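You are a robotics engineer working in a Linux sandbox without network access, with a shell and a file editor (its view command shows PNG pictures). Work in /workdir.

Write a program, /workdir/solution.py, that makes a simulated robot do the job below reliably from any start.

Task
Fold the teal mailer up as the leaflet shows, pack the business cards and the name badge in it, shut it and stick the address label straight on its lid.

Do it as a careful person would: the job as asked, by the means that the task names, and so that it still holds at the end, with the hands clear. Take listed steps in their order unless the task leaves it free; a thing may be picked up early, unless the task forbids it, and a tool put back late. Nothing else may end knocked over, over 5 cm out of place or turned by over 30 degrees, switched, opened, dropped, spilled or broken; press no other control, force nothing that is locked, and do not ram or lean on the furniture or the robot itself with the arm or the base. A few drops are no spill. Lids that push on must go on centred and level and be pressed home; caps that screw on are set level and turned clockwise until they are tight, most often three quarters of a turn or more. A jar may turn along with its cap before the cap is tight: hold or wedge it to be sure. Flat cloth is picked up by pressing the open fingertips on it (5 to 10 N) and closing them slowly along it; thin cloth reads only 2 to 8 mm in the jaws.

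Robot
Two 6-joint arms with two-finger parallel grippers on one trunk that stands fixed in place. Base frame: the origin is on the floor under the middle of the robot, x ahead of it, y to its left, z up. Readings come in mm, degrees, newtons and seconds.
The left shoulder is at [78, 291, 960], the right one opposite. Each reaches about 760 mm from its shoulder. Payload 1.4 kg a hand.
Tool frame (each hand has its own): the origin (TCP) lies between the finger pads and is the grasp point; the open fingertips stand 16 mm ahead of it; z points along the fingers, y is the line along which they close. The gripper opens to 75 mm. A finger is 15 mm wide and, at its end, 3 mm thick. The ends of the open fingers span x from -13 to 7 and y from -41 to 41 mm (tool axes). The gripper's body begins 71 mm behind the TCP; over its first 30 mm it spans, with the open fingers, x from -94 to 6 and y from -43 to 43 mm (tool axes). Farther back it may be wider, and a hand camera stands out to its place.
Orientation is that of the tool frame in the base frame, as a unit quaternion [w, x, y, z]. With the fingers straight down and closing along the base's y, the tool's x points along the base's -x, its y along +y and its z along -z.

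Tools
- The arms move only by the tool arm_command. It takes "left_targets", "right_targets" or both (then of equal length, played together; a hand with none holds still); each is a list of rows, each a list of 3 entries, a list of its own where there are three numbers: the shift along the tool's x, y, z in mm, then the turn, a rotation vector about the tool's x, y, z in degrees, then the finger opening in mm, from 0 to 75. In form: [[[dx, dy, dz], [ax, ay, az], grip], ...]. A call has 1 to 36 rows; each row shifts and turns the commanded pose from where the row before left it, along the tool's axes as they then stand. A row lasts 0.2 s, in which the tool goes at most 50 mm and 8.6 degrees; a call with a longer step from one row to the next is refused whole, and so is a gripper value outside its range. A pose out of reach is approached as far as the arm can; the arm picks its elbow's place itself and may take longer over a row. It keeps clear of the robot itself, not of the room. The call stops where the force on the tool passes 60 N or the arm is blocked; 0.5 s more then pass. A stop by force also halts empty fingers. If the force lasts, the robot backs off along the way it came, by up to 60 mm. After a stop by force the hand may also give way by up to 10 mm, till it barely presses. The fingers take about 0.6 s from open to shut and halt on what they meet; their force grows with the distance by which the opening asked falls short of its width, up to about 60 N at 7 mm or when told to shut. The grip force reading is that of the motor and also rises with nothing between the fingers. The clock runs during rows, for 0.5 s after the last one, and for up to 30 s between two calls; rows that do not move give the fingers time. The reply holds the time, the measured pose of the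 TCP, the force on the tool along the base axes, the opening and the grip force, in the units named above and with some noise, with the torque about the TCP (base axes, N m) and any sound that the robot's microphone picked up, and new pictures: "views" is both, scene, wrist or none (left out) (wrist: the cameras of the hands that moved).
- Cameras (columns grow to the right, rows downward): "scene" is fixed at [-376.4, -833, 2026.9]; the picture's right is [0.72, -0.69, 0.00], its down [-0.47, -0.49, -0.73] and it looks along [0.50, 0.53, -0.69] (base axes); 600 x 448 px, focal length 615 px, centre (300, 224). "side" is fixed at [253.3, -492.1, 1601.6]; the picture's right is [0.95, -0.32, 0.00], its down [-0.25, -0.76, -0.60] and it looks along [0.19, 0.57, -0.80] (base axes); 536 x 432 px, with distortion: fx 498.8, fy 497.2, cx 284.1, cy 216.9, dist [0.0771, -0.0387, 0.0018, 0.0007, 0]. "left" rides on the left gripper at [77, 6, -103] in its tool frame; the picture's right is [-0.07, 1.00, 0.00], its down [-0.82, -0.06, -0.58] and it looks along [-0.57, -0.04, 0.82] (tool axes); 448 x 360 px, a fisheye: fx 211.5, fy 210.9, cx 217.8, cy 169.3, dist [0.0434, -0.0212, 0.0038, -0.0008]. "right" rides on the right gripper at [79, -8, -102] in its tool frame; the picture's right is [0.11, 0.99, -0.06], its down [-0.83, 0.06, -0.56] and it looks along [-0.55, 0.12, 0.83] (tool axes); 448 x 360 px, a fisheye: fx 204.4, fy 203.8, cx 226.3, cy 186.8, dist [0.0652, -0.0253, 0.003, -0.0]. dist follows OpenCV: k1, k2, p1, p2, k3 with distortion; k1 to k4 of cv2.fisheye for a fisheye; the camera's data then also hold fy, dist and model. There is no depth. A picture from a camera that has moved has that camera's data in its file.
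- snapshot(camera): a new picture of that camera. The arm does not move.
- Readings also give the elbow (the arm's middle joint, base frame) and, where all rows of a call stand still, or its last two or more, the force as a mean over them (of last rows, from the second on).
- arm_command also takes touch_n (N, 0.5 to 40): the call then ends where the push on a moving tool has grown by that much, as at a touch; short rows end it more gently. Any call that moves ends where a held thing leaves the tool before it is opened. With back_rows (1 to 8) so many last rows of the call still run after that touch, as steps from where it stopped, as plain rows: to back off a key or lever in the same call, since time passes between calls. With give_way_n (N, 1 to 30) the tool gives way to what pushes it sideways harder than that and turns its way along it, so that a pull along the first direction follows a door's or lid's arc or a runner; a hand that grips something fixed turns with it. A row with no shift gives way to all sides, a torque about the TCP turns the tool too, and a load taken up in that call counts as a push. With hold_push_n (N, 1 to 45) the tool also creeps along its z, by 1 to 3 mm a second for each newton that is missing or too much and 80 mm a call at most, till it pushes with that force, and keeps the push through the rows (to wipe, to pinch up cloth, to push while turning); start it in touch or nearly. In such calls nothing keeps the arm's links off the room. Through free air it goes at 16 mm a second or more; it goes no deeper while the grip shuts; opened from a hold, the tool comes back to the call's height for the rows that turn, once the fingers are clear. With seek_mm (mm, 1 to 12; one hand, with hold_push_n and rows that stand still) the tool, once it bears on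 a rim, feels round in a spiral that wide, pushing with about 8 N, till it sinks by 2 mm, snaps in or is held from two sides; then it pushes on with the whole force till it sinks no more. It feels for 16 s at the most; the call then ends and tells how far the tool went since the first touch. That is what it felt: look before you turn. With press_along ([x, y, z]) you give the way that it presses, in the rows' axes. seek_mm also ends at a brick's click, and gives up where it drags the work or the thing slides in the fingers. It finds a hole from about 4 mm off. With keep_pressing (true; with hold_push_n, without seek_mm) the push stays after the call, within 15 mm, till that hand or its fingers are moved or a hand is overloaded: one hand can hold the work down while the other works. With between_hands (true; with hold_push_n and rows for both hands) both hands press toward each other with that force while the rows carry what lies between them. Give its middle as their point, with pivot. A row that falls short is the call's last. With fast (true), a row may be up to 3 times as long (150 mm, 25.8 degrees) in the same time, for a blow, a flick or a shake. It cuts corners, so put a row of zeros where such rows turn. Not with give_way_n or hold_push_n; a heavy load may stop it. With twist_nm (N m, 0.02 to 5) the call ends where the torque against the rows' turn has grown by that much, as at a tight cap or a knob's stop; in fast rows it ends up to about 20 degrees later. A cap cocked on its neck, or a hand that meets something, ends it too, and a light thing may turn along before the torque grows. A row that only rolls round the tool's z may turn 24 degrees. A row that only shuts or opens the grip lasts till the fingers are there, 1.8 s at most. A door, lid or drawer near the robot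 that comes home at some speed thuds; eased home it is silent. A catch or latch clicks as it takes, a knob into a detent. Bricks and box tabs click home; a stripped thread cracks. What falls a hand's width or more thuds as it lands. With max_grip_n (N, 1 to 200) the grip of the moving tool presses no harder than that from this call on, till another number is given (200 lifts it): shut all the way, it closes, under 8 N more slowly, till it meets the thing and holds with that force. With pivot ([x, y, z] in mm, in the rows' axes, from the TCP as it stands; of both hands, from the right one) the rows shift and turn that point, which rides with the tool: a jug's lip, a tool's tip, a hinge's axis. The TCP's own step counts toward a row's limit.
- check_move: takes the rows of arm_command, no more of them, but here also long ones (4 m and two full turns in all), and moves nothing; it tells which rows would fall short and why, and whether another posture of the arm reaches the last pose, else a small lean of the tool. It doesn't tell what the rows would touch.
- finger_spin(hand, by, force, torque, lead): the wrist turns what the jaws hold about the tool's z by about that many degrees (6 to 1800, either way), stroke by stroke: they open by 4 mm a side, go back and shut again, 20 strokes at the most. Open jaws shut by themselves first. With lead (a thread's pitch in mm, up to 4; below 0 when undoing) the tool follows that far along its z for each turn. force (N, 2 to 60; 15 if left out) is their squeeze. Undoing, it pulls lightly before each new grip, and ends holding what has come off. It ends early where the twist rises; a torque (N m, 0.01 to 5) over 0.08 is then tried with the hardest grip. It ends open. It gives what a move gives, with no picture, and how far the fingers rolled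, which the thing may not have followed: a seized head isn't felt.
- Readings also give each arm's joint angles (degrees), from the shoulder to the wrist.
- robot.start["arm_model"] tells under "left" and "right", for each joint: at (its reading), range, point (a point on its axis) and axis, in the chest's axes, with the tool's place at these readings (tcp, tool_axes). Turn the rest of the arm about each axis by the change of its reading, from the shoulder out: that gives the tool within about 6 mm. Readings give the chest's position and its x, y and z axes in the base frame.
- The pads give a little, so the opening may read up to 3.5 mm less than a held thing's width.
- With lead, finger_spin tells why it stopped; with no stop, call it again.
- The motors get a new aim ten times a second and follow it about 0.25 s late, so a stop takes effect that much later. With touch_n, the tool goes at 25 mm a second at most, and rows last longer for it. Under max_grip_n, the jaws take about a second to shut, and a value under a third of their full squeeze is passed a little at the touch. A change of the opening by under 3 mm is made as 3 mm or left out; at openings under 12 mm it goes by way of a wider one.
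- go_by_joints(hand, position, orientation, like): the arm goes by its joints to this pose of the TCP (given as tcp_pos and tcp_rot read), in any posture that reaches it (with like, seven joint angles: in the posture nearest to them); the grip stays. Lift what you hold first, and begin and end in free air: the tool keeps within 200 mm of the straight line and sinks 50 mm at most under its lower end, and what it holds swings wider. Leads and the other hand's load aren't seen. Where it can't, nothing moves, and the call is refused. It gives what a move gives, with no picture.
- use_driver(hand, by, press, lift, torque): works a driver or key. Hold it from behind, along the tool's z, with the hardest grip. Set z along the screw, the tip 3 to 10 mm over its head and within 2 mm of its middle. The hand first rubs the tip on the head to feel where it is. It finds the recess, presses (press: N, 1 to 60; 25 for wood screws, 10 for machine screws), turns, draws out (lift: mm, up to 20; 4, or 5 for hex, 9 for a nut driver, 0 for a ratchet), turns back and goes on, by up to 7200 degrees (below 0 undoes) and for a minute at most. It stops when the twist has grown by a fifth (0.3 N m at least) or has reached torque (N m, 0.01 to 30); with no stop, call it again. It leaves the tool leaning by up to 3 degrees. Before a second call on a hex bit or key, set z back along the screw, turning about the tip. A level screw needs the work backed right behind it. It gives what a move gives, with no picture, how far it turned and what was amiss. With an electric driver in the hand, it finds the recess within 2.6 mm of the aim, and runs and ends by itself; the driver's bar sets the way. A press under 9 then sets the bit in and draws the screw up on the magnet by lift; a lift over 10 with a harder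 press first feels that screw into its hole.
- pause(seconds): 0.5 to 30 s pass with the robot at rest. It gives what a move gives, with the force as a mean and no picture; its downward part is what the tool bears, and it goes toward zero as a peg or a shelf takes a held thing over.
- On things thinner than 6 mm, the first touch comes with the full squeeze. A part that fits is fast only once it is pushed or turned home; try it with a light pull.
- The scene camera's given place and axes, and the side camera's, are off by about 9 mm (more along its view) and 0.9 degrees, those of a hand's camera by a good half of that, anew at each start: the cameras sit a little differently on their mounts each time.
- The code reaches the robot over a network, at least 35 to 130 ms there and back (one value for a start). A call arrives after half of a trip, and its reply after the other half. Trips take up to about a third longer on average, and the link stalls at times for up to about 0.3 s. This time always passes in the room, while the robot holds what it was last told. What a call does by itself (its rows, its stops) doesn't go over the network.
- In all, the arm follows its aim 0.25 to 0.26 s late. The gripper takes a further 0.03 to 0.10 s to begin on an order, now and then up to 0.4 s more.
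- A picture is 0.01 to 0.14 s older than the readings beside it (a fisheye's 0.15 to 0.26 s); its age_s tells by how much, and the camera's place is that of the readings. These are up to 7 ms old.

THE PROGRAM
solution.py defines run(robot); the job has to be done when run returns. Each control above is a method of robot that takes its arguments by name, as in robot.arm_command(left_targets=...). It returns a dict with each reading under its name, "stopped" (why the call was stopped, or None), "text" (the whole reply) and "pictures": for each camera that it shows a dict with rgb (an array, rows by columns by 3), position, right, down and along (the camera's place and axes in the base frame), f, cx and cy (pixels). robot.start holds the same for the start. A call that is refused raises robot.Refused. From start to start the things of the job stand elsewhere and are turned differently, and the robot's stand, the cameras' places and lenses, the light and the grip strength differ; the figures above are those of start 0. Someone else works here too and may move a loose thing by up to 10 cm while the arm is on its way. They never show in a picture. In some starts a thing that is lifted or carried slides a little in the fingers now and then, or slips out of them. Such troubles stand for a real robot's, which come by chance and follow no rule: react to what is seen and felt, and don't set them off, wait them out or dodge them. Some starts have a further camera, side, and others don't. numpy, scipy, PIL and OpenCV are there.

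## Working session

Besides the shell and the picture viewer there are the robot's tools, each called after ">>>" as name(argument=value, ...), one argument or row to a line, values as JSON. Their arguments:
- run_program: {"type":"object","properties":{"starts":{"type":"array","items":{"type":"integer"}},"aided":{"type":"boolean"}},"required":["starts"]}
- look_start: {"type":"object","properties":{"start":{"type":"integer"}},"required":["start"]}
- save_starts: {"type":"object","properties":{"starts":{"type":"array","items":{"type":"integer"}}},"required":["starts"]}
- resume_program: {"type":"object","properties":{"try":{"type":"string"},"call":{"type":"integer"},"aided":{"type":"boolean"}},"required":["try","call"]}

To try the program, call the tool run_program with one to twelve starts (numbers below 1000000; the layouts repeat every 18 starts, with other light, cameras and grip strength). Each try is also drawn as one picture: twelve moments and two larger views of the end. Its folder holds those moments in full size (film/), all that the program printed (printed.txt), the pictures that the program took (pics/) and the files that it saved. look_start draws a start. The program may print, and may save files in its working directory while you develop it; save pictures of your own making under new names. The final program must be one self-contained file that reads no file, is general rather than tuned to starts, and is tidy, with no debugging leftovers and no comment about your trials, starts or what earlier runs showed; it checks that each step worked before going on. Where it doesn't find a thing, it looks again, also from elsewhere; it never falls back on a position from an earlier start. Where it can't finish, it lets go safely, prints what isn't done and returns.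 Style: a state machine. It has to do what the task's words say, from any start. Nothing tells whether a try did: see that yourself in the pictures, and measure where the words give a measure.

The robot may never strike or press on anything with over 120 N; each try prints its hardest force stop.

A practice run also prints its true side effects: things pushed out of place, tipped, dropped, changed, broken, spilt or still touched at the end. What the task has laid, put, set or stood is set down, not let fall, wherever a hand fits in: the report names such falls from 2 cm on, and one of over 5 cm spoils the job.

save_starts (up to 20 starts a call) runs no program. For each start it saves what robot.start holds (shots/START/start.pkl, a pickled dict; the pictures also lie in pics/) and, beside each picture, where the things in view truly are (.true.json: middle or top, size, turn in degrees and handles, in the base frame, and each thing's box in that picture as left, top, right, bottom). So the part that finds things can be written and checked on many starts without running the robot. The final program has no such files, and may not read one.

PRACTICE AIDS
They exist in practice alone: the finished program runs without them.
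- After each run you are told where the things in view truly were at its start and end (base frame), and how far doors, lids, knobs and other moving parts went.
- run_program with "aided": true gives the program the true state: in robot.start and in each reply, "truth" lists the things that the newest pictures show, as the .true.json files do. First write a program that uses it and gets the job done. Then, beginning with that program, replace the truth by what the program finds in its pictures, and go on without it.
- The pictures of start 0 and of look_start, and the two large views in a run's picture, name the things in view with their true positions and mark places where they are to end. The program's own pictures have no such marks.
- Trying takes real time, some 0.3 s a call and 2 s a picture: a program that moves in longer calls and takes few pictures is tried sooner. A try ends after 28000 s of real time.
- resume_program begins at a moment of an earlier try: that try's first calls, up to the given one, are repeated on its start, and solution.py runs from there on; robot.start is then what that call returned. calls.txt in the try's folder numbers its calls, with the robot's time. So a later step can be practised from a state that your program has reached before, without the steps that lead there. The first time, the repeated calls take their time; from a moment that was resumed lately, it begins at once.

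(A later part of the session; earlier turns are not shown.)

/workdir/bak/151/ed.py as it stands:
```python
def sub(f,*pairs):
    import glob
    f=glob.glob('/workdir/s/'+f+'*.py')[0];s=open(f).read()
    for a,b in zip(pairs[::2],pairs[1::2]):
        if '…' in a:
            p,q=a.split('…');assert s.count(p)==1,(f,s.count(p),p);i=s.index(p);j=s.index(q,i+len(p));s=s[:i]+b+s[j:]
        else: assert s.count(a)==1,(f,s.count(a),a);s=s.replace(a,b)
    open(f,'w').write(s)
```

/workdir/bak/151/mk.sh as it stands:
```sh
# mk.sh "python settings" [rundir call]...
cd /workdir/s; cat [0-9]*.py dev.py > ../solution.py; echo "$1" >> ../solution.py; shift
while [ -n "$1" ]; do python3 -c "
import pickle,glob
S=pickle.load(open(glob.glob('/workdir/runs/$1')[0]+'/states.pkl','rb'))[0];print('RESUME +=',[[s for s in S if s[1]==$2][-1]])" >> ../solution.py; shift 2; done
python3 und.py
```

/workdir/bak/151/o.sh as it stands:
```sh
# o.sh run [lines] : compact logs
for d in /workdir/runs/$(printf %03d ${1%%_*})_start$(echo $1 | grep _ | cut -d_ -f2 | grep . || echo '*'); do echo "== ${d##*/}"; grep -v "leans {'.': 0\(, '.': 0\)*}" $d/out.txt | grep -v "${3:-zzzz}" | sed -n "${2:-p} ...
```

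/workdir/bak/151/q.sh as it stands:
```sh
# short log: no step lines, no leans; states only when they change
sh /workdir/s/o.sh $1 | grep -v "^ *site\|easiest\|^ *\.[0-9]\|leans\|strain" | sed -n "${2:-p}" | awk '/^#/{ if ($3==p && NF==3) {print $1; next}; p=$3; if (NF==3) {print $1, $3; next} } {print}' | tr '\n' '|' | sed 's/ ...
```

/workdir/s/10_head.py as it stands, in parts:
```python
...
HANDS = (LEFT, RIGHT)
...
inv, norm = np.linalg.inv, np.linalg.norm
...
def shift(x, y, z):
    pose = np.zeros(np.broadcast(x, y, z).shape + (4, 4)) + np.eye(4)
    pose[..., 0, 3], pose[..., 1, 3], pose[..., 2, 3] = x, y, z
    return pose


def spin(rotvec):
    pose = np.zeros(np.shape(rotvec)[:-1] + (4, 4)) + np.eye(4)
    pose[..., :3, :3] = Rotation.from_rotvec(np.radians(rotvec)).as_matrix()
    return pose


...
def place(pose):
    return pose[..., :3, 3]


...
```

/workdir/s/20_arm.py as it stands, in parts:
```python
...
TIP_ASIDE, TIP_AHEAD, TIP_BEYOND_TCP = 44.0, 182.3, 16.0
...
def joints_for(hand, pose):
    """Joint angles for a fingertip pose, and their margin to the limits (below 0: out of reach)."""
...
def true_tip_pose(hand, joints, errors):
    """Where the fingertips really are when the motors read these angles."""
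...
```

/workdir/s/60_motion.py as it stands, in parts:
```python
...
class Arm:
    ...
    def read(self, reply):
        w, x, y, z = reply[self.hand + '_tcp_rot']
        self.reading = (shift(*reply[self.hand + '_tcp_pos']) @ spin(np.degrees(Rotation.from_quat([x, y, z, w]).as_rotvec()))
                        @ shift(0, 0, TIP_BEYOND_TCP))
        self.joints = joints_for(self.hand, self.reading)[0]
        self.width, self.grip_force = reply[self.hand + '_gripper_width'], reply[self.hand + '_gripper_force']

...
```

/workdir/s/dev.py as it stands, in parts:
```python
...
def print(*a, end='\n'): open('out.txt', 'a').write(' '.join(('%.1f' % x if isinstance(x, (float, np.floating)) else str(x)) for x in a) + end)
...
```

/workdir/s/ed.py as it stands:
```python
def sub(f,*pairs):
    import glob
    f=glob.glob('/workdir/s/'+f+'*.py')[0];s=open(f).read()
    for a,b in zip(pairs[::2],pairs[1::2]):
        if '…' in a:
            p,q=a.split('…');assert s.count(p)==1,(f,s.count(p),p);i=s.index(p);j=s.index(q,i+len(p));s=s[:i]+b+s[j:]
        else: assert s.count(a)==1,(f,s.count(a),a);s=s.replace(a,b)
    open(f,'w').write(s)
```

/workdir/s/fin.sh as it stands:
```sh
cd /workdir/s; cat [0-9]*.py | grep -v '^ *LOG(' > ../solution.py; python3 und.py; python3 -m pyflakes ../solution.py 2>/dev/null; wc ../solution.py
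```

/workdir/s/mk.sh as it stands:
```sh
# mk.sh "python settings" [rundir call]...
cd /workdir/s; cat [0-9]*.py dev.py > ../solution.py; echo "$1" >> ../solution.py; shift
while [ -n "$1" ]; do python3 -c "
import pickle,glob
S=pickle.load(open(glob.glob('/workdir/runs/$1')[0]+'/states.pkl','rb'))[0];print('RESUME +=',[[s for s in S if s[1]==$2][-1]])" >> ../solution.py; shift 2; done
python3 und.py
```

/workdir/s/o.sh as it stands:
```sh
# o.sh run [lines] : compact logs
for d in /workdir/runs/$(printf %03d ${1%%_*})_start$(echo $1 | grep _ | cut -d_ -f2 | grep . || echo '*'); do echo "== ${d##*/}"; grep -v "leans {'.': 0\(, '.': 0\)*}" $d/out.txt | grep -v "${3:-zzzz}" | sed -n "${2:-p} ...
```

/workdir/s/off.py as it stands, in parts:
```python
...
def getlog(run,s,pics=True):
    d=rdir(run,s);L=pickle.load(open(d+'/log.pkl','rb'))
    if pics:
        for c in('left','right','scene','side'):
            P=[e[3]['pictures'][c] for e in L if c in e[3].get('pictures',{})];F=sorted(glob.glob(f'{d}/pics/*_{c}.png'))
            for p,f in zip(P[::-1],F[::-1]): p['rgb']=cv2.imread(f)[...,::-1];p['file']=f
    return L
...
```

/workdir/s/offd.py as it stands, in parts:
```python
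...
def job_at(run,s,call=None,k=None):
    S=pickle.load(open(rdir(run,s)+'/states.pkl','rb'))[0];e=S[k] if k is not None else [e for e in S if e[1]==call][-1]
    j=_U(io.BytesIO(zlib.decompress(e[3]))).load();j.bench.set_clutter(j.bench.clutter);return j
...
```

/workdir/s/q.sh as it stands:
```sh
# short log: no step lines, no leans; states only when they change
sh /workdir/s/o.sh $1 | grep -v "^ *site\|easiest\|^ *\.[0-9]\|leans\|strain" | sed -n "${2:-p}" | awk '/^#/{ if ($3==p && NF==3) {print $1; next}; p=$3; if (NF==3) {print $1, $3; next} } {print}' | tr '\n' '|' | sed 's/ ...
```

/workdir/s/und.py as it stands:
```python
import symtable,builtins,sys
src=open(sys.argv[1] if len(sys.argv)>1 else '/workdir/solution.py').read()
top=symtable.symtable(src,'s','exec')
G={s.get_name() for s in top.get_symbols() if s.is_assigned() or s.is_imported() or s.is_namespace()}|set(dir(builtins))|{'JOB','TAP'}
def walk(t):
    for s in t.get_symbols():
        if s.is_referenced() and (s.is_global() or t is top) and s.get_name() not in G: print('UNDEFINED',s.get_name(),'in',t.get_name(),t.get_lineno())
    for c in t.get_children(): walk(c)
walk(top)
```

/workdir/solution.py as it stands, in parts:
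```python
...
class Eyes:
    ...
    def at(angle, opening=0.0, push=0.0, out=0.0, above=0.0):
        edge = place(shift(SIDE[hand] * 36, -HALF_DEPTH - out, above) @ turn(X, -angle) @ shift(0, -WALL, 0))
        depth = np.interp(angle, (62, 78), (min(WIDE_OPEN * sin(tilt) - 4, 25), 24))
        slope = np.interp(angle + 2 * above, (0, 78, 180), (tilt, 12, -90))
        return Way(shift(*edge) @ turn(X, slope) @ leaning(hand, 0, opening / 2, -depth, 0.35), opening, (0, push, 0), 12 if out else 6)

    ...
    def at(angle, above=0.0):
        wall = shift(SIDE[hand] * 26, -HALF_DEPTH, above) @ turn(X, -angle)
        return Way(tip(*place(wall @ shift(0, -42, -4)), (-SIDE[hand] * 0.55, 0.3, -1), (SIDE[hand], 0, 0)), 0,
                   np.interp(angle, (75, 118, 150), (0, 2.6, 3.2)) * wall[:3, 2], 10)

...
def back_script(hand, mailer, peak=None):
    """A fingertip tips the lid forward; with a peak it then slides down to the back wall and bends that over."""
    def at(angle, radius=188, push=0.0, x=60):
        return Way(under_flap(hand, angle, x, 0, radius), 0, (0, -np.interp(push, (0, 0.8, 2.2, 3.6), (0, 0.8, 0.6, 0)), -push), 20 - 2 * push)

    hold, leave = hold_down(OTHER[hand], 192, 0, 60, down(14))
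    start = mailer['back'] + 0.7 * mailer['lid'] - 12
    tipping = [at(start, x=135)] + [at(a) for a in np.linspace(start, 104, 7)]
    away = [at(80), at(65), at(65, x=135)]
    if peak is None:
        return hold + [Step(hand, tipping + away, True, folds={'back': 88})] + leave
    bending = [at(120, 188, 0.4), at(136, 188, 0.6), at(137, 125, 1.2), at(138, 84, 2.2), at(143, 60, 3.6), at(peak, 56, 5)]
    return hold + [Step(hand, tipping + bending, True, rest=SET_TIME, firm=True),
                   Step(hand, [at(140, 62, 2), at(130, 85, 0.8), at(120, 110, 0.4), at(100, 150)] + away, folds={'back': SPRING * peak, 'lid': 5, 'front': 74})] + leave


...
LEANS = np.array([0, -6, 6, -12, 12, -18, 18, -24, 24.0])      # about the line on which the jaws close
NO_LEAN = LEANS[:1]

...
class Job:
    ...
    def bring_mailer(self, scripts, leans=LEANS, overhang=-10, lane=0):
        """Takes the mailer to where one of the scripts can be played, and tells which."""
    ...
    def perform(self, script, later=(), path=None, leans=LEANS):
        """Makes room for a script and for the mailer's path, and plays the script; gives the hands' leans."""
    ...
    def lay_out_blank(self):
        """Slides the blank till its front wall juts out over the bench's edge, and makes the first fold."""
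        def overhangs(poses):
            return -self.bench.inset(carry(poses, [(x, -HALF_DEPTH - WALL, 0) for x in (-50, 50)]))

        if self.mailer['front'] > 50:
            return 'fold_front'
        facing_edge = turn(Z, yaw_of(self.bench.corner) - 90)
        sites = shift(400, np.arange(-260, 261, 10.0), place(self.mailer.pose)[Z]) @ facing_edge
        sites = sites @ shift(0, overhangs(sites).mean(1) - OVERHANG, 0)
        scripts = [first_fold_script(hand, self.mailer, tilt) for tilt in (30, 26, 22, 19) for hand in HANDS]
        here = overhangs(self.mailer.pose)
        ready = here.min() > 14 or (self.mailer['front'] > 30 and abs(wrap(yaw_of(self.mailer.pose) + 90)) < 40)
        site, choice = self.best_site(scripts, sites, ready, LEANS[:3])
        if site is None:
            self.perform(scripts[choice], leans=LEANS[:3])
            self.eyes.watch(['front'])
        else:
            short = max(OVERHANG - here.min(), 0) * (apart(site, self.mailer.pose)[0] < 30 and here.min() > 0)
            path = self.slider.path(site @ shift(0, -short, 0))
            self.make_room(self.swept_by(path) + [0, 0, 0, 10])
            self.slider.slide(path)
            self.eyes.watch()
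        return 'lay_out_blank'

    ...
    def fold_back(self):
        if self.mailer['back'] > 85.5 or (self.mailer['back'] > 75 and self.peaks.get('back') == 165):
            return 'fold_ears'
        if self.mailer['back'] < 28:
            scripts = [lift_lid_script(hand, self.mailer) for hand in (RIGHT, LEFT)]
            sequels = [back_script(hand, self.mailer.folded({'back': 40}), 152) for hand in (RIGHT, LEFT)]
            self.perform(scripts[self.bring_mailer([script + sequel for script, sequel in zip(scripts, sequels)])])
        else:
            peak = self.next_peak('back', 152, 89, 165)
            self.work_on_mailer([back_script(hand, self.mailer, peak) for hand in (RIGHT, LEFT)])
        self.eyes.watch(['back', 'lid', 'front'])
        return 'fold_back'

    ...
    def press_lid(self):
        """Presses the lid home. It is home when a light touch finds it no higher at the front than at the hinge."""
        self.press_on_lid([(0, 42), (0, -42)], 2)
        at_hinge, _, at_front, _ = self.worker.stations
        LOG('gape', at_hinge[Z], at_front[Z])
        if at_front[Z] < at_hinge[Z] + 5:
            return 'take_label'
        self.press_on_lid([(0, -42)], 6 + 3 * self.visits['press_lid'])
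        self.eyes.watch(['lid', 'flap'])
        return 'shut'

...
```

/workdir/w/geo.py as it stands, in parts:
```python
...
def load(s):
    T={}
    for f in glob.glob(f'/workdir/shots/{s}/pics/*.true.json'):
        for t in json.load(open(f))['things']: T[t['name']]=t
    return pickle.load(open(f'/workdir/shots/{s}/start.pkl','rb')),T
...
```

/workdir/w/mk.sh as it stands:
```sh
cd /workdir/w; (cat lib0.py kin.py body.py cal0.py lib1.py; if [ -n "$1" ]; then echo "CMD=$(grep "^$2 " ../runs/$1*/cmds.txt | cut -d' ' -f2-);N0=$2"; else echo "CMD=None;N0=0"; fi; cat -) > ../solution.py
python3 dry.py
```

```bash
cd /workdir/s; sh q.sh 151_274 '/fold_back/,/fold_wings/p' 2200; sh q.sh 151_278 '/fold_back/,/fold_ears/p' 700;  sh q.sh 151_272 '/fold_back/,/pack/p' 1200; python3 - <<'E'
exec(open('offd.py').read())
for s in (274,278):
  S,T=pickle.load(open(f'/workdir/runs/151_start{s}/states.pkl','rb'));L=getlog(151,s)
  I=[x[1] for x in S if x[2]=='fold_back']
  for a,b in zip(I,I[1:]):
    m0=job_at(151,s,a).mailer;m=job_at(151,s,b).mailer
    for e in [e for e in L if a<e[0]<=b and e[1]=='pause']:
      r=e[3];o=[]
      for h in HANDS:
        w,x,y,z=r[h+'_tcp_rot'];Q=shift(*r[h+'_tcp_pos'])@spin(np.degrees(Rotation.from_quat([x,y,z,w]).as_rotvec()))@shift(0,0,TIP_BEYOND_TCP)
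        t=true_tip_pose(h,joints_for(h,Q)[0],e[4][h][4]);o.append(place(inv(m.pose)@t).round())
      print(s,e[0],*o,'%.0f'%m['back'])
E
```

```text
#231 fold_back|M 431,40/-87|#249|M 420,54/-84|#269|M 408,72/-82|#293|M 399,84/-79|#313|M 453,-2/-98|g 60.0 6.1|grasp -0.7 60.0 6.5|aside business cards [ 590 -320 762.8] 39.6 23.0|M 453,15/-95 ba=38|#361|M 444,13/-97 ba=84|#376|M 430,13/-101|#394|#394 fold_ears|M 439,-50/-90|M 438,-48/-90 ba=78 lfe=91 lbe=94|#424|M 436,-48/-89 rfe=89 rbe=101|#442|#442 fold_sides|M 437,-49/-89 fr=101 ba=88|#454|fold_sides: the right hand does not hold what it should|#469|M 457,29/-92 fr=87 ba=83 ro=52 rt=107 ri=102|M 457,31/-92 lt=4 li=4 rt=118|M 457,29/-92 ba=87|#490|fold_sides: the right hand does not hold what it should|#502|M 499,55/-112 fr=74 ba=81 ri=92 ?0.05|M 499,54/-112 lt=-0 ro=42 ri=108|M 434,4/-90 ro=52 rt=-37 ri=65|M 434,3/-90 ba=87|#533|!#550 heard: click, click|M 431,28/-90 fr=88 ro=91 rt=92 ri=92|#558|!#578 heard: click, click|M 423,6/-90 lo=91 lt=92 li=92 rbe=90 rt=88|#586|#586 pack|g 60.2 0.4|g 60.1 5.0|grasp -0.7 60.1 5.3|M 423,3/-90 lbe=90 lt=88|M 426,3/-91|#613|#616|g 37.3 1.4|g 37.0 5.1|grasp -0.7 37.0 4.3|M 425,5/-91|M 426,3/-91|#643|#646|#646 settle_items|M 467,71/-114|M 465,72/-114|#669 pack|#672|#672 settle_items|#672 fold_wings|

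#207 fold_back|M 349,86/-75|#229|M 338,94/-71|#252|M 393,22/-90|M 393,35/-86 ba=40|#281|M 391,34/-87 ba=86|#294|#294 fold_ears|

#268 fold_back|M 394,7/-86 ba=39|#290|M 394,7/-86 fr=69 ba=93|#307|#307 fold_ears|M 392,0/-98|M 391,0/-98 ba=88 lfe=98 lbe=-25|#338|M 391,0/-97 fr=75 ba=81 lbe=91|#353|M 393,-1/-82|M 389,1/-81 fr=69 rfe=94 rbe=-23|#384|M 389,1/-80 ba=85 rbe=91|#398|#398 fold_sides|!#415 heard: click, click|M 388,13/-80 fr=86 ro=91 rt=98 ri=87|#423|fold_sides: the left hand does not hold what it should|#439|M 381,7/-82 fr=90 ba=90 lo=55 lt=-8 li=95 rfe=90 rt=88 ri=92|!#463 heard: click, click|M 388,-10/-82 lo=91 lt=93 li=91|#471|#471 pack|

274 243 [-14.  17.   1.] [ 71.  68. 186.] 0
274 263 [-15.  17.   2.] [ 68.  68. 183.] -0
274 287 [-13.  17.   2.] [ 74.  71. 185.] -0
274 307 [-16.  14.   2.] [ 68.  67. 186.] -0
274 355 [-16.  11.   1.] [ 77.  69. 181.] 38
274 370 [-196.    2.    3.] [52. 38. 27.] 84
274 388 [-196.   -0.    3.] [46. 52. 19.] 86
278 223 [-17.  15.   1.] [ 68.  66. 189.] -0
278 246 [-18.  16.   1.] [ 65.  68. 187.] -1
278 275 [-19.   9.   1.] [ 71.  64. 186.] 40
278 288 [-195.   -2.    3.] [58. 24. 27.] 86
```

```bash
cd /workdir/s; python3 - <<'E'
import glob,re
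o=[]
for f in sorted(glob.glob('/workdir/runs/1[2-5]?_start*/out.txt')):
    run=f.split('/')[3]
    if run[:3] not in('129','136','138','145','151'): continue
    blocks=re.split(r'\n(?=#\d+ t)',open(f).read())
    done=False
    for b in blocks:
        if b.split('\n')[0].endswith('fold_back') and not done:
            le=re.findall(r"leans (\{.*\})",b);M=re.findall(r" M (-?\d+,-?\d+),\d+(/-?\d+)(.*)",b)
            if not le or len(eval(le[-1]))<2 or not M or 'fold_back:' in b: continue
            d=eval(le[-1]);ok='ba=' in M[-1][2];done=ok
            ch=re.findall(r"site (\d)",b)
            o.append((ok,d['l'],d['r'],ch[-1],M[-1][0]+M[-1][1],run[-3:]))
from collections import Counter
print(Counter(x[:4] for x in o).most_common());print([x[1:] for x in o if not x[0]])
E
```

```text
[((True, 0, 0, '0'), 33), ((True, 0, 0, '1'), 6), ((False, 0, -12, '0'), 6), ((True, 0, -6, '0'), 5), ((False, 0, -18, '0'), 5), ((False, -12, 0, '1'), 2), ((True, -6, 0, '1'), 2), ((True, 0, -12, '0'), 2), ((True, 0, 6, '0'), 1)]
[(-12, 0, '1', '385,-30/-99', '198'), (-12, 0, '1', '372,-45/-102', '198'), (0, -18, '0', '427,36/-82', '220'), (0, -12, '0', '435,18/-90', '256'), (0, -12, '0', '346,90/-75', '260'), (0, -12, '0', '332,104/-72', '260'), (0, -12, '0', '333,103/-71', '260'), (0, -18, '0', '431,40/-87', '274'), (0, -18, '0', '420,54/-84', '274'), (0, -18, '0', '408,72/-82', '274'), (0, -18, '0', '399,84/-79', '274'), (0, -12, '0', '349,86/-75', '278'), (0, -12, '0', '338,94/-71', '278')]
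```

```bash
cd /workdir/s; python3 - <<'E'
import glob,re
from collections import Counter,defaultdict
o=defaultdict(Counter);bad=defaultdict(list)
for f in sorted(glob.glob('/workdir/runs/1[2-5]?_start*/out.txt')):
    run=f.split('/')[3]
    if run[:3] not in('129','136','138','145','151') or run[-3:] in('269',): continue
    blocks=re.split(r'\n(?=#\d+ t)',open(f).read());st={}
    for b in blocks:
        state=b.split('\n')[0].split()[-1];old=dict(st)
        for m in re.findall(r" M -?\d+,-?\d+,\d+/-?\d+(.*)",b): st.update({k:float(v) for k,v in re.findall(r'(\w+)=(-?\d+)',m)})
        le=[eval(x) for x in re.findall(r"leans (\{.*\})",b)]
        if not le or len(le[-1])<2: continue
        d=le[-1];g=lambda k:st.get(k,0);og=lambda k:old.get(k,0)
        if state=='fold_ears':
            h='l' if min(og('lfe'),og('lbe'))<82 else 'r'
            if max(og(h+'fe'),og(h+'be'))>40: continue
            ok=min(g(h+'fe'),g(h+'be'))>=82;key=d[h];info=(g(h+'fe'),g(h+'be'),og('ba'))
        elif state=='fold_sides':
            if 'click' not in b and 'fold_sides:' not in b and 'o=' not in b: continue
            h='r' if og('ro')<80 else 'l';ok='click' in b and 'fold_sides:' not in b;key=(d[h],d['l' if h=='r' else 'r']);info=(og(h+'fe'),og(h+'be'),og('ba'),og('fr'),og(h+'o'))
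        elif state=='fold_wings':
            h='l' if og('lw')<90 else 'r';ok=g(h+'w')>=90;key=d[h];info=g(h+'w')
        else: continue
        o[state][key,ok]+=1
        if not ok: bad[state].append((run[-3:],h,key,info))
for s in o: print(s,sorted(o[s].items(),key=str),str(bad[s]).replace('.0','').replace("'",''))
E
```

```text
fold_ears [((-12, False), 2), ((-12, True), 5), ((-6, False), 3), ((-6, True), 28), ((0, False), 6), ((0, True), 51), ((6, True), 1)] [(200, r, 0, (86, 79, 81)), (205, r, 0, (89, 30, 84)), (218, l, -6, (89, 0, 90)), (234, r, 0, (91, 33, 80)), (251, l, -12, (81, 94, 90)), (270, r, 0, (87, 76, 84)), (272, l, -6, (98, -25, 93)), (272, r, 0, (94, -23, 81)), (283, l, -6, (92, -20, 95)), (283, r, 0, (88, -22, 83)), (287, l, -12, (76, 89, 87))]
fold_sides [(((-6, -6), True), 9), (((-6, 0), False), 2), (((-6, 0), True), 35), (((0, 0), False), 11), (((0, 0), True), 47)] [(198, l, (0, 0), (98, 91, 92, 88, 0)), (205, r, (-6, 0), (89, 87, 91, 88, 0)), (205, l, (0, 0), (86, 95, 84, 86, 0)), (218, r, (0, 0), (85, 91, 84, 85, 0)), (235, l, (0, 0), (88, 92, 87, 87, 0)), (262, l, (0, 0), (100, 87, 88, 87, 0)), (265, r, (-6, 0), (87, 90, 91, 86, 0)), (270, r, (0, 0), (87, 88, 91, 86, 0)), (272, l, (0, 0), (98, 91, 85, 86, 0)), (274, r, (0, 0), (89, 101, 88, 101, 0)), (274, r, (0, 0), (89, 101, 88, 101, 0)), (274, r, (0, 0), (89, 101, 87, 87, 52)), (274, r, (0, 0), (89, 101, 87, 87, 52))]
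fold_wings [((-12, True), 21), ((-18, True), 15), ((-24, True), 2), ((-6, True), 51), ((0, True), 5)] []
```

```bash
cd /workdir/s; cat > /tmp/e.py <<'E'
from ed import sub
sub('70', "at(138, 84, 2.2), at(143, 60, 3.6), at(peak, 56, 5)]", "at(138, 88, 2.2), at(143, 70, 3.4), at(peak, 66, 4.6)]",
 "(0, -np.interp(push, (0, 0.8, 2.2, 3.6), (0, 0.8, 0.6, 0)), -push)", "(0, -np.interp(push, (0, 0.8, 3.4), (0, 0.8, 0.3)), -push)", "[at(140, 62, 2), at(130, 85, 0.8)", "[at(140, 72, 1.8), at(130, 90, 0.8)")
sub('80', '''            self.perform(scripts[self.bring_mailer([script + sequel for script, sequel in zip(scripts, sequels)])])
''', '''            choice = self.bring_mailer([script + sequel for script, sequel in zip(scripts, sequels)], LEANS[:3])
            self.perform(scripts[choice], leans=LEANS[:3])
''', "at_hinge[Z] + 5", "at_hinge[Z] + 2")
import re,glob
for f in glob.glob('[0-9]*.py'):
    s=open(f).read();t=s.replace('LEANS[:3]','SLIGHT_LEANS').replace("NO_LEAN = LEANS[:1]","SLIGHT_LEANS, NO_LEAN = LEANS[:3], LEANS[:1]")
    if t!=s: open(f,'w').write(t)
E
PYTHONPATH=. python3 /tmp/e.py; cat fin.sh; sh fin.sh; awk 'length>150' ../solution.py | wc -l; grep -n "print(" ../solution.py; grep -n -i "start [0-9]\|trial\|run [0-9]\|debug\|TODO\|open(" ../solution.py; sed -n 1,30p ../solution.py
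```

```text
cd /workdir/s; cat [0-9]*.py | grep -v '^ *LOG(' > ../solution.py; python3 und.py; python3 -m pyflakes ../solution.py 2>/dev/null; wc ../solution.py
  2648  16253 138141 ../solution.py
3
1303:            print(f'the {hand} hand goes on from where it reads: {refusal}')
2173:            print(f'{self.state}: {setback}')
2186:        print('Not done:', ', '.join(STATES[STATES.index(self.state):]).replace('_', ' '))
2191:                print(f'letting go: {setback}')
2640:            print('Not done: the lid has come open.')
2643:            print(f'Not done: the label sits {abs(askew):.0f} degrees askew.')
576:        trial = mailer.folded({name: angle})
577:        return sum(cv2.sumElems(evidence * view.silhouette(trial, camera))[0] + 40 * view.edge_support(relief, trial, moving, camera)
"""Folds the teal mailer, packs it, shuts it and labels it.

The job is a state machine (class Job, at the end of the file). Lengths are in mm, angles in
degrees, forces in N, and poses are 4x4 matrices. A hand's pose is that of its fingertips.
The mailer's frame lies in the middle of its floor: x to its right, y toward its lid, z up.
"""
import functools
import itertools
from collections import Counter, namedtuple

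import cv2
import numpy as np
from scipy import ndimage, optimize
from scipy.sparse import csgraph, csr_matrix
from scipy.spatial.transform import Rotation

LEFT, RIGHT = 'left', 'right'
HANDS = (LEFT, RIGHT)
SIDE = {LEFT: -1, RIGHT: 1}
OTHER = {LEFT: RIGHT, RIGHT: LEFT}
X, Y, Z = 0, 1, 2
UP = np.array([0.0, 0.0, 1.0])
inv, norm = np.linalg.inv, np.linalg.norm


class Setback(Exception):
    """A step did not go as meant; the state machine clears the hands and looks again."""


# ------------------------------------------------------------------------------------ geometry
```

```bash
cd /workdir/s; sed -i 's/\btrial\b/bent/g' 40_vision.py; grep -n "\bbent\b" 40_vision.py; awk 'length>148{print FILENAME": "$0}' [0-9]*.py | grep -v "LOG("; sh mk.sh "VERBOSE=0"
```

```text
186:        bent = mailer.folded({name: angle})
187:        return sum(cv2.sumElems(evidence * view.silhouette(bent, camera))[0] + 40 * view.edge_support(relief, bent, moving, camera)
70_moves.py:                    Step(hand, [at(140, 72, 1.8), at(130, 90, 0.8), at(120, 110, 0.4), at(100, 150)] + away, folds={'back': SPRING * peak, 'lid': 5, 'front': 74})] + leave
70_moves.py:         corners = [(lid, flap, 62, np.clip(lid + flap - 100, 3, 20)), (50, max(flap, 72), 65, 13), (49, 92, 65, 17), (47, 115, 64, 20), (49, 116, 42, 27)]
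70_moves.py:         return Way(hinge @ shift(*near + above * UP) @ turn(X, tilt) @ leaning(hand, 0, (opening - slack * (radius > FLAP)) / 2, 0, 0.3), opening, speed=7)
```

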